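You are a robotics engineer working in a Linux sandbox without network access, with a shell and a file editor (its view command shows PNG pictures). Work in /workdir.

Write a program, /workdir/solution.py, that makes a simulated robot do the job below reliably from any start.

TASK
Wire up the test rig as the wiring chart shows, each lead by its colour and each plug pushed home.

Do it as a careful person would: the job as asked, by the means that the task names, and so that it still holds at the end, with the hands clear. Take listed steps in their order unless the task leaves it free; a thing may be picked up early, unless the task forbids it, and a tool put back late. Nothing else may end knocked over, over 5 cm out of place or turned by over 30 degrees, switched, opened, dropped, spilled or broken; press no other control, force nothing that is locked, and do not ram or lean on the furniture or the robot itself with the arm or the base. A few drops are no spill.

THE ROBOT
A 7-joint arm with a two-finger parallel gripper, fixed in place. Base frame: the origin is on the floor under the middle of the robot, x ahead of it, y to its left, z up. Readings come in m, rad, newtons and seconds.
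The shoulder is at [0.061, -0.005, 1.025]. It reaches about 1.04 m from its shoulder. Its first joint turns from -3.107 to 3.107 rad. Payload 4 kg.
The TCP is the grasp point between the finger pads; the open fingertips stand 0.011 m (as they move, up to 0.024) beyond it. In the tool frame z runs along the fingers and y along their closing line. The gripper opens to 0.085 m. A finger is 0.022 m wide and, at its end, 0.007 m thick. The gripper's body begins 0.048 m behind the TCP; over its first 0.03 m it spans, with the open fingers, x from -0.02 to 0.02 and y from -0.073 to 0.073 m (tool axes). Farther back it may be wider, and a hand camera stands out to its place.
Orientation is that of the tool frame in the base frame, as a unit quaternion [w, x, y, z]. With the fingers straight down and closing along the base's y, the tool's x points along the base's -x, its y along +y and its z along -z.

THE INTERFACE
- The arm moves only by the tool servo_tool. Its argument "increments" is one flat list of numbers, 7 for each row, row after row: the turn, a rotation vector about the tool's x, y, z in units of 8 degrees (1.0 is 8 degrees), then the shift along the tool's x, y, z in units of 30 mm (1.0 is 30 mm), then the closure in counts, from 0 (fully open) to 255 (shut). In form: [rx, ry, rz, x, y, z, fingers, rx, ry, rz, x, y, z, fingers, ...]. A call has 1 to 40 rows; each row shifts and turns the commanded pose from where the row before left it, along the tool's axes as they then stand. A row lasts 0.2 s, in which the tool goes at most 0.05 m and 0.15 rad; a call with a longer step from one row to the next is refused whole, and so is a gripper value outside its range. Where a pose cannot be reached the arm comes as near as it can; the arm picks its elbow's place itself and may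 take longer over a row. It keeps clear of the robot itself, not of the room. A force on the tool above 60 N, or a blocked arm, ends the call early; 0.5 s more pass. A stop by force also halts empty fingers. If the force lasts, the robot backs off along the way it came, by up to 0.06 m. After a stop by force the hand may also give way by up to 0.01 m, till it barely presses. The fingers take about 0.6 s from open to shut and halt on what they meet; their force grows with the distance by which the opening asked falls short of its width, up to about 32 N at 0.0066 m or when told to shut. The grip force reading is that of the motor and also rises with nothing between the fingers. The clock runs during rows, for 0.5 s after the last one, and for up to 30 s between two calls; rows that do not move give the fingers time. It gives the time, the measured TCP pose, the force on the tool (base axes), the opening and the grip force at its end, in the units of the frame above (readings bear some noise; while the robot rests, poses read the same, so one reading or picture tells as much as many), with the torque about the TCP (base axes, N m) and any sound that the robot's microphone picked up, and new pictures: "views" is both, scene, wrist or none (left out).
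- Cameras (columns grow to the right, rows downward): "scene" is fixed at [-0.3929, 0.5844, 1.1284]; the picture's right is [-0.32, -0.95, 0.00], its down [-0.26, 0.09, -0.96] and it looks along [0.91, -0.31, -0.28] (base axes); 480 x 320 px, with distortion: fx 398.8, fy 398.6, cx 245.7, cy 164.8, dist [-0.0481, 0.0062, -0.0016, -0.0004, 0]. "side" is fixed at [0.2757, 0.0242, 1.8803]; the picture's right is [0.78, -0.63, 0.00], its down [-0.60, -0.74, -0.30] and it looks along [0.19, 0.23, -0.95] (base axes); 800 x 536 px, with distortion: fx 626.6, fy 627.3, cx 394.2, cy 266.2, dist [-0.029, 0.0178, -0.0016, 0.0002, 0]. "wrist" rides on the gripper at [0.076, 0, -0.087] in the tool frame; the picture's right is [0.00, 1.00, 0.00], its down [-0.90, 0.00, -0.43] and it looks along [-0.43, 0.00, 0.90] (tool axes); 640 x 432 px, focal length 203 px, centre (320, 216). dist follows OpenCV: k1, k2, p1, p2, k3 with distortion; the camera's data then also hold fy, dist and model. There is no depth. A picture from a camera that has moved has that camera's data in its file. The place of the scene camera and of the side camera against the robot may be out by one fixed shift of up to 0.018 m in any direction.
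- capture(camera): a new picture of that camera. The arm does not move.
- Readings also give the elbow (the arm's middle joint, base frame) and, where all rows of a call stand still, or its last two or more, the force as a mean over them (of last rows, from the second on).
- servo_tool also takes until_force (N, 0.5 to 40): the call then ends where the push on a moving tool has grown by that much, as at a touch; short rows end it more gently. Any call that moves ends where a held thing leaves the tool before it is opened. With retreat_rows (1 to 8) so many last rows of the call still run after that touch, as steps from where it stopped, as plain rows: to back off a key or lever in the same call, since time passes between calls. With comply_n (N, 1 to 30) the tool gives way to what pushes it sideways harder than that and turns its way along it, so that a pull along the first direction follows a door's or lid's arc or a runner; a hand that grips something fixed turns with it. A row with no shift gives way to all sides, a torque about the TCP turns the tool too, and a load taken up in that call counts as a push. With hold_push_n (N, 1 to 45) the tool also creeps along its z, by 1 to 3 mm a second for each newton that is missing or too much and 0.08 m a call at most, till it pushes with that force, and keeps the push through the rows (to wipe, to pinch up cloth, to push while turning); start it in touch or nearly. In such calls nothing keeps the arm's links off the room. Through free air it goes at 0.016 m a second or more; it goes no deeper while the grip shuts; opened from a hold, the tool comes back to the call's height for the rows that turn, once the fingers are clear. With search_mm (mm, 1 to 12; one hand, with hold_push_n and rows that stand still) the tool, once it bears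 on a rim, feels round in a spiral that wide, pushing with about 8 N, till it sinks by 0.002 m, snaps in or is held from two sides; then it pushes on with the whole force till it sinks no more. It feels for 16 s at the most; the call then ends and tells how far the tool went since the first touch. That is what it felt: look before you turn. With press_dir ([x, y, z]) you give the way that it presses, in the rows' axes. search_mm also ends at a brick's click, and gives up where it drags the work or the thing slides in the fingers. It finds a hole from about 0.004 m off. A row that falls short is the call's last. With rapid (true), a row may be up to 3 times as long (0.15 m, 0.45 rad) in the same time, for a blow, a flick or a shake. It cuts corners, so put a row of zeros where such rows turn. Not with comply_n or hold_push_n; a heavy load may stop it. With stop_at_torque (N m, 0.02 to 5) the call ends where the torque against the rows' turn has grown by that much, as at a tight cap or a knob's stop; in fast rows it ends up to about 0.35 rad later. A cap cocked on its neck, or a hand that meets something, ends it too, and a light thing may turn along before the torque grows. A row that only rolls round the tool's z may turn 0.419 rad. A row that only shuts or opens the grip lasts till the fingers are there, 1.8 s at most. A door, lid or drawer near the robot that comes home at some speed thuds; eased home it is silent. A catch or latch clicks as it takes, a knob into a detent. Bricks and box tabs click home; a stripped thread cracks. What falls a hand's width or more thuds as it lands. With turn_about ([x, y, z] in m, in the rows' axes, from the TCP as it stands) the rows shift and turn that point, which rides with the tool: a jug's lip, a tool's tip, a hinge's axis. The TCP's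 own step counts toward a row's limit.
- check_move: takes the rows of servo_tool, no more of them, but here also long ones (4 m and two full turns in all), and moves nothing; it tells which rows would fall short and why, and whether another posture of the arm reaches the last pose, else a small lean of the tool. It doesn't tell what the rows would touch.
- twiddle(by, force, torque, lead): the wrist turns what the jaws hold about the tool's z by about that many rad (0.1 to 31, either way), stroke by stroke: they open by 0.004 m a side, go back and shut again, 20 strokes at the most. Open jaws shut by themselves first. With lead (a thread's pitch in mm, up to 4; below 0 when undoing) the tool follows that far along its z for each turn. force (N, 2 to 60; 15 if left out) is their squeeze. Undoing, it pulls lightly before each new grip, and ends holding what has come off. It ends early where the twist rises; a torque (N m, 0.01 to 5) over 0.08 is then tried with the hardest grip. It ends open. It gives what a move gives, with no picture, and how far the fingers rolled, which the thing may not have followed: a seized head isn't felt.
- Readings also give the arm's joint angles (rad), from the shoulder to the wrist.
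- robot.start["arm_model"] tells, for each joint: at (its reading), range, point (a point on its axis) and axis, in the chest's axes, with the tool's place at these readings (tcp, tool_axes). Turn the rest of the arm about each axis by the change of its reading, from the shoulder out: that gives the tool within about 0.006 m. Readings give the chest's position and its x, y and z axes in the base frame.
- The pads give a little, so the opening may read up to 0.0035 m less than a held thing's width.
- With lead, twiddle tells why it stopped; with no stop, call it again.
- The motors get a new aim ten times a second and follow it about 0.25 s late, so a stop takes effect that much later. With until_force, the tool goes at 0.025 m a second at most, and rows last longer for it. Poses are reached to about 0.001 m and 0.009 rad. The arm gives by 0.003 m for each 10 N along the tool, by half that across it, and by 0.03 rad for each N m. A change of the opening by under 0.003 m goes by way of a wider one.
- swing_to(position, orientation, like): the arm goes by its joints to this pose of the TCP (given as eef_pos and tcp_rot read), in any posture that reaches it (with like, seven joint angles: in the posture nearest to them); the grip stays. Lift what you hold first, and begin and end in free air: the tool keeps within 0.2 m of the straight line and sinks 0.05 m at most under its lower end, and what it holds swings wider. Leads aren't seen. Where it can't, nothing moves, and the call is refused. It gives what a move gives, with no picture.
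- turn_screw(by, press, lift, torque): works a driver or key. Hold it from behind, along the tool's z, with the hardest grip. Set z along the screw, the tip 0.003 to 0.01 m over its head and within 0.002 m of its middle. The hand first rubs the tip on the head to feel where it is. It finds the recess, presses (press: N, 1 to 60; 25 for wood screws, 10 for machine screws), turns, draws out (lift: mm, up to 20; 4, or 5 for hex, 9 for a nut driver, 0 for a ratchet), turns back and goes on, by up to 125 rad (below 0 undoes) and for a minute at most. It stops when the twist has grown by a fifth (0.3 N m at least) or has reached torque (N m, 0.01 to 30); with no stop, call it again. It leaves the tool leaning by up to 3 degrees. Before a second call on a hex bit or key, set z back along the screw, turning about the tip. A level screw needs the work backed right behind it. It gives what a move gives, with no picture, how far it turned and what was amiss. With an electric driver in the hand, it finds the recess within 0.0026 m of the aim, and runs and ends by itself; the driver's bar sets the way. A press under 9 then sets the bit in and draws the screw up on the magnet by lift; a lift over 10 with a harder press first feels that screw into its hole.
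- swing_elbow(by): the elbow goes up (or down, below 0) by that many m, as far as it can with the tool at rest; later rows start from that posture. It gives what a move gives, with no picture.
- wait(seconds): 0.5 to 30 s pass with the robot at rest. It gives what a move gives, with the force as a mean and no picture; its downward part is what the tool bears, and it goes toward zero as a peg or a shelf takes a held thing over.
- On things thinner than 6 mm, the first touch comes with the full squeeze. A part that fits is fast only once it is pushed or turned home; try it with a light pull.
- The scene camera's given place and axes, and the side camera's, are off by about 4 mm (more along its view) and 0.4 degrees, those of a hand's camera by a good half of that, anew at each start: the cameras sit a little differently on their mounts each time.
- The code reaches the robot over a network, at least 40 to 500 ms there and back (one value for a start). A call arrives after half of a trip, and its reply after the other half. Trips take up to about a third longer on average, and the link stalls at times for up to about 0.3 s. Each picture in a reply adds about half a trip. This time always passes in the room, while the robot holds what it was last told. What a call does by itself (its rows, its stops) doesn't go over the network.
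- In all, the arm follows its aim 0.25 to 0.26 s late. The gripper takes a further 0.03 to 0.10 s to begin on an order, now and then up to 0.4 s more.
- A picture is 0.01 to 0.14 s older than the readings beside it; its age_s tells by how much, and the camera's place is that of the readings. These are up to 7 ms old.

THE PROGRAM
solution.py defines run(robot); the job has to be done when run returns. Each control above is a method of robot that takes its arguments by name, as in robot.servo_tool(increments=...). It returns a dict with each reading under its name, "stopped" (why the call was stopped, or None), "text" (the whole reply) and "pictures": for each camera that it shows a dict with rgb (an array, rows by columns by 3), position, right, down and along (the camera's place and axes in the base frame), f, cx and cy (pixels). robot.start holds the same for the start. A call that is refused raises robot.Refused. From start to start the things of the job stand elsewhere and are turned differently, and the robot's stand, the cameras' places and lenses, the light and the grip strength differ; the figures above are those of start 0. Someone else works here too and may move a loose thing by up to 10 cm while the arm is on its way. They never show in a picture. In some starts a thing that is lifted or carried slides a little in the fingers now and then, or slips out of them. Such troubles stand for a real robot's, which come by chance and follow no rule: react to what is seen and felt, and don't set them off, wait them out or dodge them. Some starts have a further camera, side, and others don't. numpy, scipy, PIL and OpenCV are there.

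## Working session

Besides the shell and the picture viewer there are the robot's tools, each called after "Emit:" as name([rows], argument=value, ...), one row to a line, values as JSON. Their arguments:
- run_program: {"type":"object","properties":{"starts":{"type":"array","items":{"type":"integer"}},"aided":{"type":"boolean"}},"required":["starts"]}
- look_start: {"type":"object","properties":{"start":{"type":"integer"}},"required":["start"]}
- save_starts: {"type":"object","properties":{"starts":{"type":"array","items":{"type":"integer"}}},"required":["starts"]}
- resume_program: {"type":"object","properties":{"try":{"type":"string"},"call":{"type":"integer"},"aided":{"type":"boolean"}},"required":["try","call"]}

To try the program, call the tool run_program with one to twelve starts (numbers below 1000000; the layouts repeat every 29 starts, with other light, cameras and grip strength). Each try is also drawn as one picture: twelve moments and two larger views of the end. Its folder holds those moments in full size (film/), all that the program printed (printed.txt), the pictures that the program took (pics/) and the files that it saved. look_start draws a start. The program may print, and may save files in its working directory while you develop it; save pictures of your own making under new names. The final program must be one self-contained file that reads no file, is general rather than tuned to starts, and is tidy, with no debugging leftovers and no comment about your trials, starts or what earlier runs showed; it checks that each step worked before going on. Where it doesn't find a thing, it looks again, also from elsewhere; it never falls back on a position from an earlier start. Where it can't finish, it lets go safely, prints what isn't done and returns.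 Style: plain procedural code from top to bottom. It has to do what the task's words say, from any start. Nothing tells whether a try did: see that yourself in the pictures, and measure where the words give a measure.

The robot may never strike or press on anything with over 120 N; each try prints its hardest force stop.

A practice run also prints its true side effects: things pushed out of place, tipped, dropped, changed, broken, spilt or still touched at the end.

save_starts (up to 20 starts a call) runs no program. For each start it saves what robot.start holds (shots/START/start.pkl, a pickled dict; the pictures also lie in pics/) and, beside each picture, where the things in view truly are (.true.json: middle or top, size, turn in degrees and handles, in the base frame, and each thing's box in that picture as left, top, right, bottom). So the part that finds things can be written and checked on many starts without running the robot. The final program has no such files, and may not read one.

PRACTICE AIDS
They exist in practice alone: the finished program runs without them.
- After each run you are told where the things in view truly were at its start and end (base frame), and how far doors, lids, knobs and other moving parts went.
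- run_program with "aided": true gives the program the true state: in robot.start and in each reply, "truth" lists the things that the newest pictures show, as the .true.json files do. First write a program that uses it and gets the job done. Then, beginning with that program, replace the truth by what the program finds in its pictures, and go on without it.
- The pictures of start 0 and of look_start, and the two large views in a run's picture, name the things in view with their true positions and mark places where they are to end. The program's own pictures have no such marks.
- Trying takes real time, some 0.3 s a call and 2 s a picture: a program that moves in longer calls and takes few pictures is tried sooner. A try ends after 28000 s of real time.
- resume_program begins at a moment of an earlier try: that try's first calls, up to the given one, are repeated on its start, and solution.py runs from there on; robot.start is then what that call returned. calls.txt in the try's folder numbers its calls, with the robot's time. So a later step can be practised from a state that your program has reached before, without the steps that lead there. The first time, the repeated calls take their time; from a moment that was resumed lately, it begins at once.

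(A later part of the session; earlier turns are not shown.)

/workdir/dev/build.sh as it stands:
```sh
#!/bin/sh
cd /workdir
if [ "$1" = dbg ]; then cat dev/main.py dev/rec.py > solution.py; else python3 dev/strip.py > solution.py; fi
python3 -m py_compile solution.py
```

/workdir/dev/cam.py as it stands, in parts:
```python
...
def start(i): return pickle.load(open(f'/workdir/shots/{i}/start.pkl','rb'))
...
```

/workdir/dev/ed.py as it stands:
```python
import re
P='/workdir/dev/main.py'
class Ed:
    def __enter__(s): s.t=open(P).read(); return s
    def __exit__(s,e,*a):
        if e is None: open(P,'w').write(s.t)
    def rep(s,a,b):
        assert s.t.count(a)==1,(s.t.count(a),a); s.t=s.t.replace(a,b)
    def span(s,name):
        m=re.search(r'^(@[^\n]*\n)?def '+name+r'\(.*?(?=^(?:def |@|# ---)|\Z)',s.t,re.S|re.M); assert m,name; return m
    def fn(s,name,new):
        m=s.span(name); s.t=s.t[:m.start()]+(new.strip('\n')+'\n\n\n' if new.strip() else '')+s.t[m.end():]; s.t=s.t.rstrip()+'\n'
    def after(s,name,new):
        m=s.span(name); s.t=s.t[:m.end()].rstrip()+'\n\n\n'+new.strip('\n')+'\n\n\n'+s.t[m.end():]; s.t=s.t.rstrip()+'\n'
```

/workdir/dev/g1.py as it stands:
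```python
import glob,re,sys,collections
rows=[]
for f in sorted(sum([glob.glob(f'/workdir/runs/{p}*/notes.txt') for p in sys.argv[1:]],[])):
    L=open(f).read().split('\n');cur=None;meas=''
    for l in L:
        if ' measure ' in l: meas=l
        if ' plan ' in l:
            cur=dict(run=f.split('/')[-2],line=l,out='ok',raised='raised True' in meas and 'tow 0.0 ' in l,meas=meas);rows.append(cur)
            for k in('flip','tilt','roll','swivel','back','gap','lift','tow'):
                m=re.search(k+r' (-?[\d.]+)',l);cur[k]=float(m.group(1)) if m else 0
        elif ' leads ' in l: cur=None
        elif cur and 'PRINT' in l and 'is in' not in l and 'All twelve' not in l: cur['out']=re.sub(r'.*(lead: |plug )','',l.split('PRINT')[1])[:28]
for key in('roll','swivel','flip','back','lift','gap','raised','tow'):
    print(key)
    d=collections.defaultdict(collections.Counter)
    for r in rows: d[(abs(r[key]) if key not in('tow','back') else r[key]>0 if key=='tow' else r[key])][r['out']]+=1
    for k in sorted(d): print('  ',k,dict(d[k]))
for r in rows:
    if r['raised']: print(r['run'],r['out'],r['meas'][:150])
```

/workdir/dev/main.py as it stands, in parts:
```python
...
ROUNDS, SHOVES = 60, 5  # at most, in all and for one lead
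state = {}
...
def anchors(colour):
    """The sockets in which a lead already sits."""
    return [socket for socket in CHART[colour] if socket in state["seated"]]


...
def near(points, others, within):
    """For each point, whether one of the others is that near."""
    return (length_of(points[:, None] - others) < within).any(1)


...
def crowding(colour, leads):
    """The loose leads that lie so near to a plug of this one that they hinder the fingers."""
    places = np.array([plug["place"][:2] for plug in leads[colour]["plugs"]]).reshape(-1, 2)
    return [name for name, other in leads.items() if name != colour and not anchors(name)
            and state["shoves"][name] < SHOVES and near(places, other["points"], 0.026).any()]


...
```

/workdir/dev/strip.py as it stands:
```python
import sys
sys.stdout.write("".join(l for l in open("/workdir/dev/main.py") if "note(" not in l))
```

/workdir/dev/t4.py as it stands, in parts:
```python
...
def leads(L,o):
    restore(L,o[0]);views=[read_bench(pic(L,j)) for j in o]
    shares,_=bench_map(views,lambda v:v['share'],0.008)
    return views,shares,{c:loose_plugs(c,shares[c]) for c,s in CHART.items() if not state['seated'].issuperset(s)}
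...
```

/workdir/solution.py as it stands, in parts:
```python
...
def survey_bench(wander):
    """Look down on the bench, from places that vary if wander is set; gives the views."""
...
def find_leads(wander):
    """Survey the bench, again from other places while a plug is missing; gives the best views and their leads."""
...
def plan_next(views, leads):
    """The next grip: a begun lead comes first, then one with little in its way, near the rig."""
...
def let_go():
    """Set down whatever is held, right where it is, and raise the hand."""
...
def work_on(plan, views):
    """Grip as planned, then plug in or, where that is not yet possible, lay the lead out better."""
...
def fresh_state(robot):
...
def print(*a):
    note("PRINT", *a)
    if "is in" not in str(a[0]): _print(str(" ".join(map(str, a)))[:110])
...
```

```bash
cd /workdir; cat dev/nt.sh; sh dev/nt.sh 019_start294 | cut -c1-200 | tail -70; python3 dev/g1.py 019 2>&1 | tail -20
```

```text
#!/bin/sh
# compact notes
grep -E "^#[0-9]+ t=[0-9]+ (plan|PRINT|lay|via)" /workdir/runs/$1/notes.txt | sed -E 's/ t=[0-9]+//; s/np.float64//g; s/array//g; s/ back [-0-9.]+ gap [0-9.]+//; s/([0-9]\.[0-9]{2})[0-9]{2,}/\1/g; s/PRINT //; s/: stopped in row ([0-9]+).*/ r\1/; s/  +/ /g' | grep -v "plug is in" | cut -c1-125 | head -${2:-60}
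#18 plan purple 11 [ 0.3 -0.125 0.007] yaw -88 tow 0.0 tilt 24 lift 1.5 cost 0.0 DIRECT
#41 plan purple 10 [ 0.107 -0.151 0.007] yaw 91 tow 0.0 tilt 24 lift 1.5 cost 0.0 DIRECT
#63 plan blue 7 [-0.024 -0.193 0.007] yaw 82 tow 0.0 tilt 24 lift 1.5 cost 0.0 DIRECT
#85 plan blue 9 [ 0.275 -0.233 0.007] yaw -121 tow 0.0 tilt 24 lift 1.5 cost 0.0 DIRECT
#107 plan red 1 [ 0.03 -0.062 0.007] yaw -71 tow 0.0 tilt 24 lift 1.5 cost 0.0 SHOVE for orange
#111 lay at (([ 0.04 , -0.25 , 0.007]), (-0.61), 0.0) cost 6.45 3
#123 plan orange 4 [-0.057 -0.045 0.007] yaw -68 tow 0.0 tilt 30 swivel 10 lift 1.5 cost 1.42 SHOVE for orange
#129 lay at (([ 0. , -0.19 , 0.007]), (-0.55), 0.0) cost 3.70 3
#141 plan orange 4 [ 0.001 -0.19 0.007] yaw -91 tow 0.0 tilt 24 lift 1.5 cost 0.0 DIRECT
#164 plan orange 2 [-0.294 -0.142 0.007] yaw 90 tow 0.0 tilt 24 lift 5.5 cost 5.05 DIRECT
#189 plan black 5 [-0.13 -0.241 0.006] yaw -114 tow 0.0 tilt 24 lift 1.5 cost 0.0 DIRECT
#210 plan red 1 [ 0.042 -0.249 0.007] yaw -107 tow 0.0 tilt 24 lift 1.5 cost 0.11 SHOVE for black
#214 lay at (([ 0.04 , -0.28 , 0.007]), (-0.08), 0.0) cost 14.08 3
#226 plan red 1 [ 0.042 -0.279 0.007] yaw -115 tow 0.0 tilt 24 lift 1.5 cost 1.34 SHOVE for black
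#231 lay at (([ 0.14 , -0.28 , 0.007]), (0.15), 0.0) cost 19.46 3
#243 plan red 0 [-0.113 -0.208 0.002] yaw 72 tow 0.055 flip 180 tilt 13 lift 1.5 cost 15.46 SHOVE for black
#248 lay at (([-0.1 , -0.28 , 0.002]), (0.31), 0.0) cost 18.07 3
#250 trouble with the red lead: the lead is caught r3
#280 plan red 1 [ 0.152 -0.279 0.007] yaw -111 tow 0.0 tilt 24 lift 1.5 cost 0.31 SHOVE for black
#284 lay at (([ 0.18 , -0.25 , 0.007]), (0.29), 0.0) cost 20.55 3
#296 plan black 3 [-0.15 -0.249 0.006] yaw 112 tow 0.0 flip 180 tilt 13 swivel 30 lift 1.5 cost 11.52 STAGE
#300 lay at (([-0.04 , -0.205, 0.006]), 0.0, 0.0) cost 1.802 6
#312 plan black 3 [-0.039 -0.209 0.006] yaw 105 tow 0.0 tilt 24 lift 1.5 cost 0.90 DIRECT
#335 plan yellow 8 [ 0.404 -0.176 0.007] yaw -86 tow 0.0 tilt 24 lift 1.5 cost 0.0 SHOVE for yellow
#339 lay at (([ 0.42 , -0.25 , 0.007]), (-0.22), 0.0) cost 3.83 3
#351 plan yellow 6 [ 0.107 -0.198 0.007] yaw 79 tow 0.0 tilt 24 lift 1.5 cost 0.0 DIRECT
#374 plan yellow 8 [ 0.247 -0.219 0.007] yaw -115 tow 0.0 tilt 24 lift 1.5 cost 0.08 DIRECT
#398 plan red 0 [-0.149 -0.191 0.007] yaw 71 tow 0.0 tilt 24 swivel -10 lift 1.5 cost 2.84 DIRECT
#423 plan red 1 [-0.128 -0.214 0.007] yaw -112 tow 0.0 tilt 24 lift 5.5 cost 4.20 DIRECT
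#452 All twelve plugs are home.
   10.0 {'ok': 7}
   20.0 {'ok': 13}
   30.0 {'ok': 1}
flip
   0 {'ok': 183}
   180.0 {'ok': 3, 'the lead is caught: stopped ': 1}
back
   0.0 {'ok': 177, 'the lead is caught: stopped ': 1}
   4.0 {'ok': 9}
lift
   1.5 {'ok': 162, 'the lead is caught: stopped ': 1}
   5.5 {'ok': 24}
gap
   4.0 {'ok': 6}
   7.0 {'ok': 180, 'the lead is caught: stopped ': 1}
raised
   0 {'ok': 186, 'the lead is caught: stopped ': 1}
tow
   False {'ok': 185}
   True {'ok': 1, 'the lead is caught: stopped ': 1}
```

```bash
cd /workdir/dev; cat fin.py | head -30; grep -E "leads" ../runs/019_start294/notes.txt | cut -c1-170
```

```text
from rl import *
def omap(L,idx,h=0.008):
    restore(L,idx[0]);state['seated']=set()
    views=[read_bench(pic(L,j)) for j in idx]
    for v in views: v['hidden']=v['hand']
    maps,seen=bench_map(views,lambda v:{k:v['rgb'][...,k] for k in range(3)},h)
    im=np.stack([maps[k] for k in range(3)],-1).astype('u1')
    return np.ascontiguousarray(im[::-1][90:440,200:1200])
def overviews(L):
    I=[j for j in pics(L) if 'survey_bench' in L[j][3]['where']]
    return [I[k:k+3] for k in range(0,len(I),3)]
if __name__=='__main__':
    tiles=[]
    for a in sys.argv[1:]:
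        run,_,ks=a.partition(':');L=load(run);O=overviews(L)
        for k in (ks.split(',') if ks else ['-1']):
            k=int(k);o=O[k] if k<0 else [x for x in O if x[0]<=k][-1]
            im=cv2.resize(omap(L,o),None,fx=.8,fy=.8,interpolation=cv2.INTER_AREA)
            cv2.putText(im,f'{run} #{o[0]}',(2,272),0,.5,(255,255,255));tiles.append(im)
    if len(tiles)%2:tiles.append(tiles[0]*0)
    save('a.png',np.vstack([np.hstack(tiles[k:k+2]) for k in range(0,len(tiles),2)]))
#16 t=52 leads red:2 !orange; orange:2 !red; black:2 !red !orange !purple; yellow:2 !red !purple; blue:2 !purple; purple:2;
#39 t=115 leads red:2 !orange; orange:2 !red; black:2 !red !orange; yellow:2 !red; blue:2; purple:1;
#61 t=177 leads red:2 !orange; orange:2 !red; black:2 !red !orange; yellow:2 !red; blue:2;
#83 t=248 leads red:2 !orange; orange:2 !red; black:2 !red !orange; yellow:2 <blue !red; blue:1;
#105 t=314 leads red:2 !orange; orange:2 !red; black:2 !red !orange; yellow:2 !red;
#121 t=365 leads red:2 !orange; orange:2; black:2 !orange; yellow:2;
#139 t=419 leads red:2 !orange; orange:2; black:2; yellow:2;
#162 t=482 leads red:2; orange:1; black:2; yellow:2;
#187 t=546 leads red:2; black:2; yellow:2;
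#208 t=610 leads red:2 <black; black:1; yellow:2;
#224 t=658 leads red:2 <black; black:1; yellow:2;
#242 t=714 leads red:2 <black; black:1; yellow:2;
#278 t=830 leads red:2 <black; black:1; yellow:2;
#294 t=879 leads red:2 <black; black:1; yellow:2;
#310 t=926 leads red:2; black:1; yellow:2;
#333 t=990 leads red:2; yellow:2;
#349 t=1038 leads red:2; yellow:2;
#372 t=1101 leads red:2; yellow:1;
#396 t=1168 leads red:2;
#421 t=1237 leads red:1;
```

```bash
cd /workdir/dev; python3 fin.py 019_start294:105,187,208,224,242,278,294,310,396,-1
```

```text
(no output)
```

View /workdir/v/a.png

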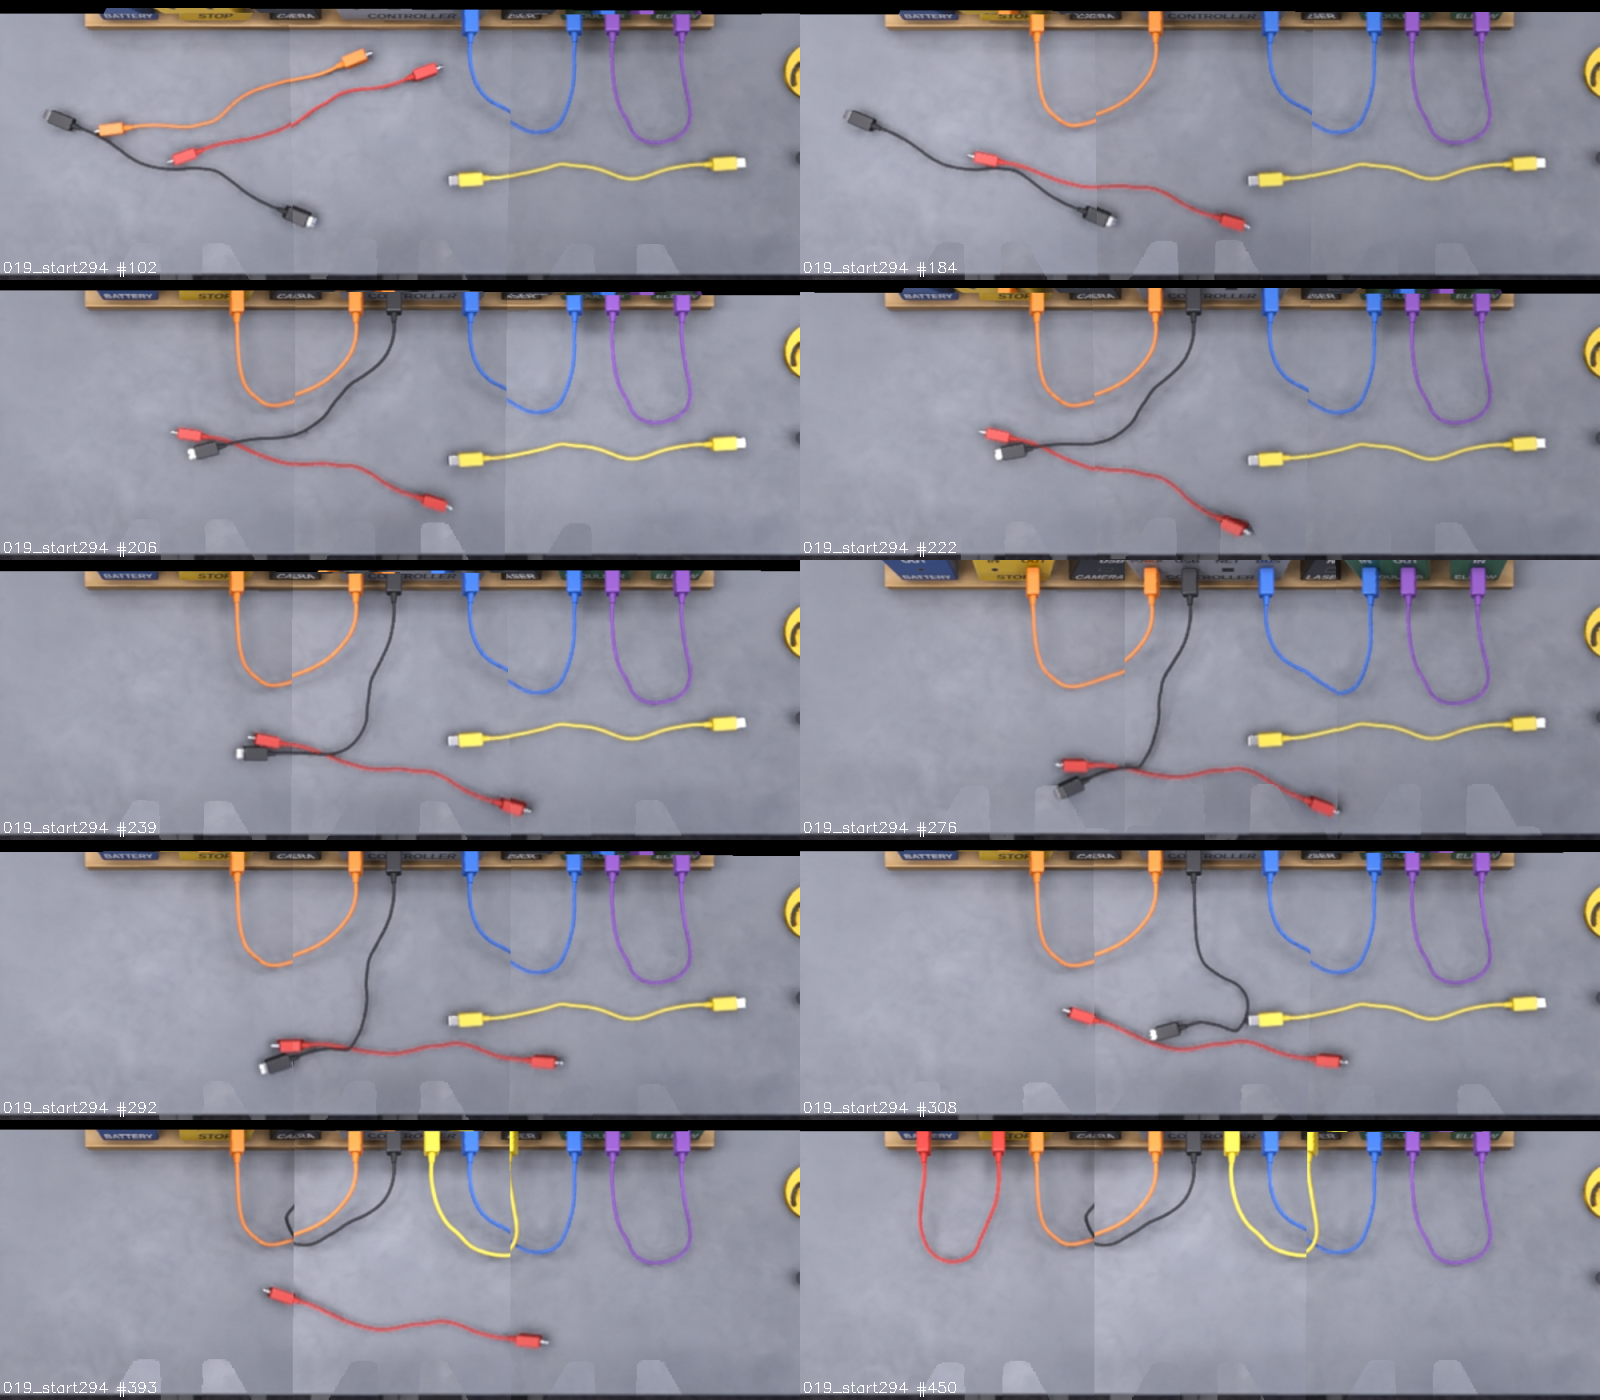

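```bash
cd /workdir/dev; cat k5.py | head -40; for r in ../runs/01[79]_*; do awk -v r=$r '/ leads /{l=$0} /SHOVE for/{c=$4; w=$NF; if (c!=w && l !~ w":[0-9][^;]*!"c) print r, $1, c, "for", w, l}' $r/notes.txt; done | cut -c1-200
```

```text
"""offline planner check: run:idx ..."""
from fin import *
import time
M.note=lambda *a:print('  ',*a) if a[0]=='plugging' else None
T=[]
for a in sys.argv[1:]:
    run,_,ks=a.partition(':');L=load(run);O=overviews(L)
    for k in ks.split(','):
        o=[x for x in O if x[0]<=int(k)][-1]
        im=omap(L,o);restore(L,o[-1]);views=[read_bench(pic(L,j)) for j in o]
        t=time.time();leads=read_leads(views);state["loose"]=[p for l in leads.values() for p in l["plugs"]];plan=plan_next(views,leads);print(run,o[0],state['last'],plan and plan['shove'],show(plan),'%.1fs'%(time.time()-t))
        f=lambda p:(int(p[0]*1000+500),int(30-p[1]*1000))
        for l in read_leads(views).values():
            for p in l['points']: cv2.circle(im,f(p),1,(0,255,255),-1)
        if plan:
            h=plan['hold'];cv2.circle(im,f(h['place']),14,(255,255,255),1)
            if plan['shove'] or not plan['direct']:
                p,ax,_=plan['pose'];held={'place':ax.T@(h['place']-p),'axes':ax.T@h['axes']}
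                t=time.time();spot,turn,roll=choose_laying(plan,held,clutter_maps(views,h['colour'],plan['plug']),(0.,))
                cv2.arrowedLine(im,f(h['place']),f(spot),(255,255,255),1,tipLength=.05)
                fe=drag(plan['harm'],h['place'][None,:2],h['far_end'][None],spot[None,:2],(LEAD_LENGTH-h['tow'],)*2)[1][0];cv2.line(im,f(spot),f(fe),(0,255,0),1)
            elif h['anchor'] is None:
                g=socket_place(h['socket'])[:2]-(0,.06);fe=drag(plan['harm'],h['place'][None,:2],h['far_end'][None],g[None],(LEAD_LENGTH,CORD_LENGTH))[1][0];cv2.line(im,f(g),f(fe),(255,0,255),1)
        im=cv2.resize(im,None,fx=.55,fy=.55,interpolation=cv2.INTER_AREA);cv2.putText(im,f'{run[4:]} #{o[0]} for {state["last"]}',(2,186),0,.45,(255,255,255));T.append(im)
while len(T)%3:T.append(T[0]*0)
save('a.png',np.vstack([np.hstack(T[k:k+3]) for k in range(0,len(T),3)]))
../runs/017_start236 #202 red for black #200 t=532 leads red:2 <black; black:1; yellow:2;
../runs/017_start236 #293 red for yellow #291 t=802 leads red:2; yellow:1;
../runs/017_start264 #106 black for red #104 t=294 leads red:1; black:2 !purple; yellow:2 !purple; blue:2 !yellow !purple; purple:2 !yellow;
../runs/017_start264 #253 blue for yellow #251 t=704 leads black:2; yellow:1; blue:2;
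../runs/019_start291 #126 orange for yellow #124 t=329 leads orange:2 !yellow; black:2 !orange !yellow; yellow:2; blue:2 !yellow; purple:2 !yellow;
../runs/019_start293 #107 black for red #105 t=282 leads red:1; black:2 !purple; yellow:2 !purple; blue:2 !yellow !purple; purple:2 !yellow;
../runs/019_start294 #210 red for black #208 t=610 leads red:2 <black; black:1; yellow:2;
../runs/019_start294 #226 red for black #224 t=658 leads red:2 <black; black:1; yellow:2;
../runs/019_start294 #243 red for black #242 t=714 leads red:2 <black; black:1; yellow:2;
../runs/019_start294 #280 red for black #278 t=830 leads red:2 <black; black:1; yellow:2;
../runs/019_start299 #294 yellow for blue #292 t=763 leads yellow:2; blue:1;
```

```bash
cd /workdir/dev; python3 - <<'EOF'
from ed import *
with Ed() as e:
    e.fn('crowding','''def crowding(colour, leads):
    """The loose leads that hinder the fingers at a plug of this one, but for those that would drag it along."""
    places = np.array([plug["place"][:2] for plug in leads[colour]["plugs"]]).reshape(-1, 2)
    return [name for name, other in leads.items()
            if name != colour and not anchors(name) and state["shoves"][name] < SHOVES
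            and colour not in other["under"] and near(places, other["points"], 0.026).any()]
''')
EOF
python3 k5.py 019_start294:208,224,242,278 017_start236:200 017_start247:187
```

```text
019_start294 206 black False ('black', 3, array([-0.241, -0.183,  0.007]), 105, 0.0, {'flip': 0, 'tilt': 24, 'roll': 0, 'swivel': -20}, {'back': 0.004, 'gap': 0.007, 'lift': 0.0055, 'direct': 1.0, 'cost': 12.8518}) 2.3s
019_start294 222 black False ('black', 3, array([-0.162, -0.174,  0.002]), 92, 0.073, {'flip': 180, 'tilt': 13, 'roll': 0, 'swivel': 0}, {'back': 0.0, 'gap': 0.007, 'lift': 0.0015, 'direct': 0.0, 'cost': 14.145}) 2.7s
019_start294 239 black False ('black', 3, array([-0.181, -0.212,  0.007]), 90, 0.0, {'flip': 0, 'tilt': 46, 'roll': 0, 'swivel': 30}, {'back': -0.008, 'gap': 0.007, 'lift': 0.0015, 'direct': 0.0, 'cost': 15.6285}) 2.5s
019_start294 276 black False ('black', 3, array([-0.16 , -0.251,  0.007]), 115, 0.0, {'flip': 0, 'tilt': 46, 'roll': 0, 'swivel': 10}, {'back': -0.008, 'gap': 0.004, 'lift': 0.0015, 'direct': 0.0, 'cost': 12.9349}) 2.2s
017_start236 198 black False ('black', 3, array([-0.176, -0.17 ,  0.002]), 92, 0.073, {'flip': 180, 'tilt': 13, 'roll': 0, 'swivel': 0}, {'back': 0.0, 'gap': 0.007, 'lift': 0.0015, 'direct': 0.0, 'cost': 14.2516}) 2.7s
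017_start247 184 black False ('black', 3, array([-0.223, -0.228,  0.007]), 130, 0.0, {'flip': 0, 'tilt': 24, 'roll': 0, 'swivel': 0}, {'back': 0.0, 'gap': 0.007, 'lift': 0.0055, 'direct': 1.0, 'cost': 3.6295}) 1.8s
```

```bash
cd /workdir/dev; cat res.py; sed -n 200,212p ../runs/019_start294/calls.txt | cut -c1-150
```

```text
"""usage: res.py run call [exp.py] -> solution.py that resumes with the recorded state"""
import sys,pickle,base64
from rl import *
run,call=sys.argv[1],int(sys.argv[2]);L=load(run)
off=L[0][3].get('offset',0)
snap={k:v for k,v in L[call-off+1][3].items() if k!='where' and v is not None}
snap['base_shoulder']=L[0][3]['base_shoulder'] if 'base_shoulder' in L[0][3] else np.array(L[0][2]["chest position"])+(L[0][2]['arm_model']["point"][0][0],0,0)
src=open('main.py').read()
src+='''

import pickle as _p, base64 as _b
def _resume(robot):
    state.update(fresh_state(robot, np.zeros(3), np.zeros(3)) if "fresh_state" in globals() else dict(robot=robot, reply=robot.start, dice=np.random.default_rng(1)))
    state.update(_p.loads(_b.b64decode(%r)))
    set_rig(state["rig"])
    state["log"][0][3].update(offset=%d, base_shoulder=state["base_shoulder"])
''' % (base64.b64encode(pickle.dumps(snap)),call)
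src+=open(sys.argv[3]).read() if len(sys.argv)>3 else 'def experiment():\n    wire_up()\n'
src+='''
def run(robot):
    _resume(robot)
    experiment()
'''
open('../solution.py','w').write(src+open('rec.py').read())
200 592.0 s servo_tool
201 593.1 s servo_tool
202 594.9 s servo_tool
203 596.8 s servo_tool
204 598.4 s servo_tool
205 600.7 s servo_tool
206 603.7 s servo_tool
207 606.8 s servo_tool
208 609.9 s servo_tool
209 620.2 s servo_tool
210 622.9 s servo_tool
211 625.7 s servo_tool
212 628.0 s servo_tool
```

```bash
cd /workdir/dev; python3 - <<'EOF'
s=open('res.py').read()
s=s.replace('''    state.update(fresh_state(robot, np.zeros(3), np.zeros(3)) if "fresh_state" in globals() else dict(robot=robot, reply=robot.start, dice=np.random.default_rng(1)))''','''    robot.start["pictures"] = {"wrist": {"position": np.zeros(3)}}
    robot.start.setdefault("arm_model", {"point": [[0, 0, 0]]})
    state.update(fresh_state(robot))''')
open('res.py','w').write(s)
EOF
cat > /tmp/e1.py <<'EOF'
def experiment():
    for _ in range(5):
        if 3 in state["seated"]: break
        try:
            views, leads = find_leads(False); plan = plan_next(views, leads); work_on(plan, views)
        except Trouble as t:
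            print("T", t); state["setbacks"]["black"] += 1; let_go()
    survey_bench(0)
EOF
python3 res.py 019_start294 205 /tmp/e1.py; python3 -m py_compile ../solution.py
```

```text
(no output)
```

Emit:
resume_program(try="019_start294", call=205)

```text
start 294: the program ran to its end; ended at 772 s after 58 calls; force stops 0; side effects: none; picture: runs/020_start294/film.png
truly, at the start (base frame, m): red lead middle [0.405, 0.36, 0.743]; red plug middle [0.262, 0.429, 0.747], turned 64.0 degrees; red plug middle [0.548, 0.291, 0.747], turned -116.0 degrees; orange lead middle [0.354, 0.432, 0.743]; orange plug middle [0.221, 0.517, 0.747], turned 51.0 degrees; orange plug middle [0.497, 0.364, 0.747], turned -113.0 degrees; black lead middle [0.246, 0.423, 0.743]; black plug middle [0.184, 0.569, 0.746], turned 22.0 degrees; black plug middle [0.307, 0.277, 0.746], turned -157.0 degrees; yellow lead middle [0.612, 0.051, 0.743]; yellow plug middle [0.492, 0.158, 0.747], turned 49.0 degrees; yellow plug middle [0.733, -0.055, 0.747], turned -132.0 degrees; blue lead middle [0.507, 0.105, 0.743]; blue plug middle [0.415, 0.237, 0.747], turned 37.0 degrees; blue plug middle [0.607, -0.02, 0.747], turned -143.0 degrees; purple lead middle [0.578, 0.163, 0.743]
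truly, at the end (base frame, m): red lead middle [0.341, 0.286, 0.743]; red plug middle [0.267, 0.427, 0.747], turned 34.0 degrees; red plug middle [0.421, 0.148, 0.747], turned -141.0 degrees; orange lead middle [0.407, 0.388, 0.772]; orange plug middle [0.409, 0.495, 0.783], turned -45.0 degrees; orange plug middle [0.524, 0.38, 0.783], turned -45.0 degrees; black lead middle [0.443, 0.352, 0.773]; black plug middle [0.466, 0.438, 0.783], turned -45.0 degrees; black plug middle [0.554, 0.35, 0.782], turned -44.0 degrees; yellow lead middle [0.594, 0.058, 0.743]; yellow plug middle [0.464, 0.153, 0.747], turned 54.0 degrees; yellow plug middle [0.72, -0.043, 0.747], turned -133.0 degrees; blue lead middle [0.613, 0.177, 0.773]; blue plug middle [0.615, 0.292, 0.782], turned -45.0 degrees; blue plug middle [0.719, 0.188, 0.783], turned -45.0 degrees; purple lead middle [0.719, 0.063, 0.772]
T the lead slipped out of the fingers
real 262 s, cpu 16 s
```

```bash
cd /workdir/dev; cut -c1-190 ../runs/020_start294/notes.txt | head -30
```

```text
#3 t=610 leads red:2 <black; black:1; yellow:2;
#4 t=618 plan black 3 [-0.173 -0.169  0.002] yaw 92 tow 0.073 flip 180 tilt 13 back 0.0 gap 7.0 lift 1.5 cost 14.1521 STAGE
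#10 t=630 grip black opening 0.0032 off [-0.886  0.253 -0.138] force [ 0.035  0.021 -0.22 ]
#10 t=630 lay at (array([ 0.04 , -0.175,  0.002]), 0.0, 0.0) cost 3.6677 1
#20 t=663 leads red:2; black:1 <yellow !yellow; yellow:2;
#22 t=674 measure yellow [ 0.087 -0.195  0.007] 0.0442 free [-0.182 -0.114 -0.591 -4.21   4.251  0.049] 0.0454 raised False
#22 t=674 plan yellow 6 [ 0.087 -0.195  0.007] yaw 93 tow 0.0 tilt 24 back 0.0 gap 7.0 lift 5.5 cost 3.9474 SHOVE for black
#26 t=683 grip yellow opening 0.0159 off [ 0.826 -0.747  0.767] force [-0.198  0.481  1.02 ]
#26 t=683 lay at (array([ 0.04 , -0.28 ,  0.007]), np.float64(0.23453407537880633), 0.0) cost 3.883 3
#28 t=688 PRINT T the lead slipped out of the fingers
#33 t=704 leads red:2; black:1; yellow:2;
#35 t=714 measure black [-0.009 -0.223  0.006] 0.1119 free [ -0.698  -0.533  -8.751   1.836 -13.307   2.501] 0.0716 raised False
#35 t=714 plan black 3 [-0.009 -0.223  0.006] yaw 108 tow 0.0 tilt 24 back 0.0 gap 7.0 lift 1.5 cost 1.6501 DIRECT
#41 t=726 grip black opening 0.0179 off [ 0.862  0.162 -0.186] force [ 0.05  -0.205  0.08 ]
#44 t=742 held black [ 1.33  -0.243 -0.002] 0.0
#49 t=752 push [0.0045, 0.0048, 0.0017] heard snap out 0.6108 [ 0.271 -8.4    2.41 ]
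#50 t=754 firm 0.647 None [-0.07  -2.192  1.6  ]
#52 t=758 pulled 0.742 [-1.061  0.495  0.9  ]
#53 t=759 home 0.6713 [-0.637  0.636 -0.7  ]
#53 t=759 PRINT the black plug is in CAMERA USB
```

```bash
cd /workdir; cp dev/main.py dev/main_v7.py; sh dev/build.sh dbg
```

```text
(no output)
```

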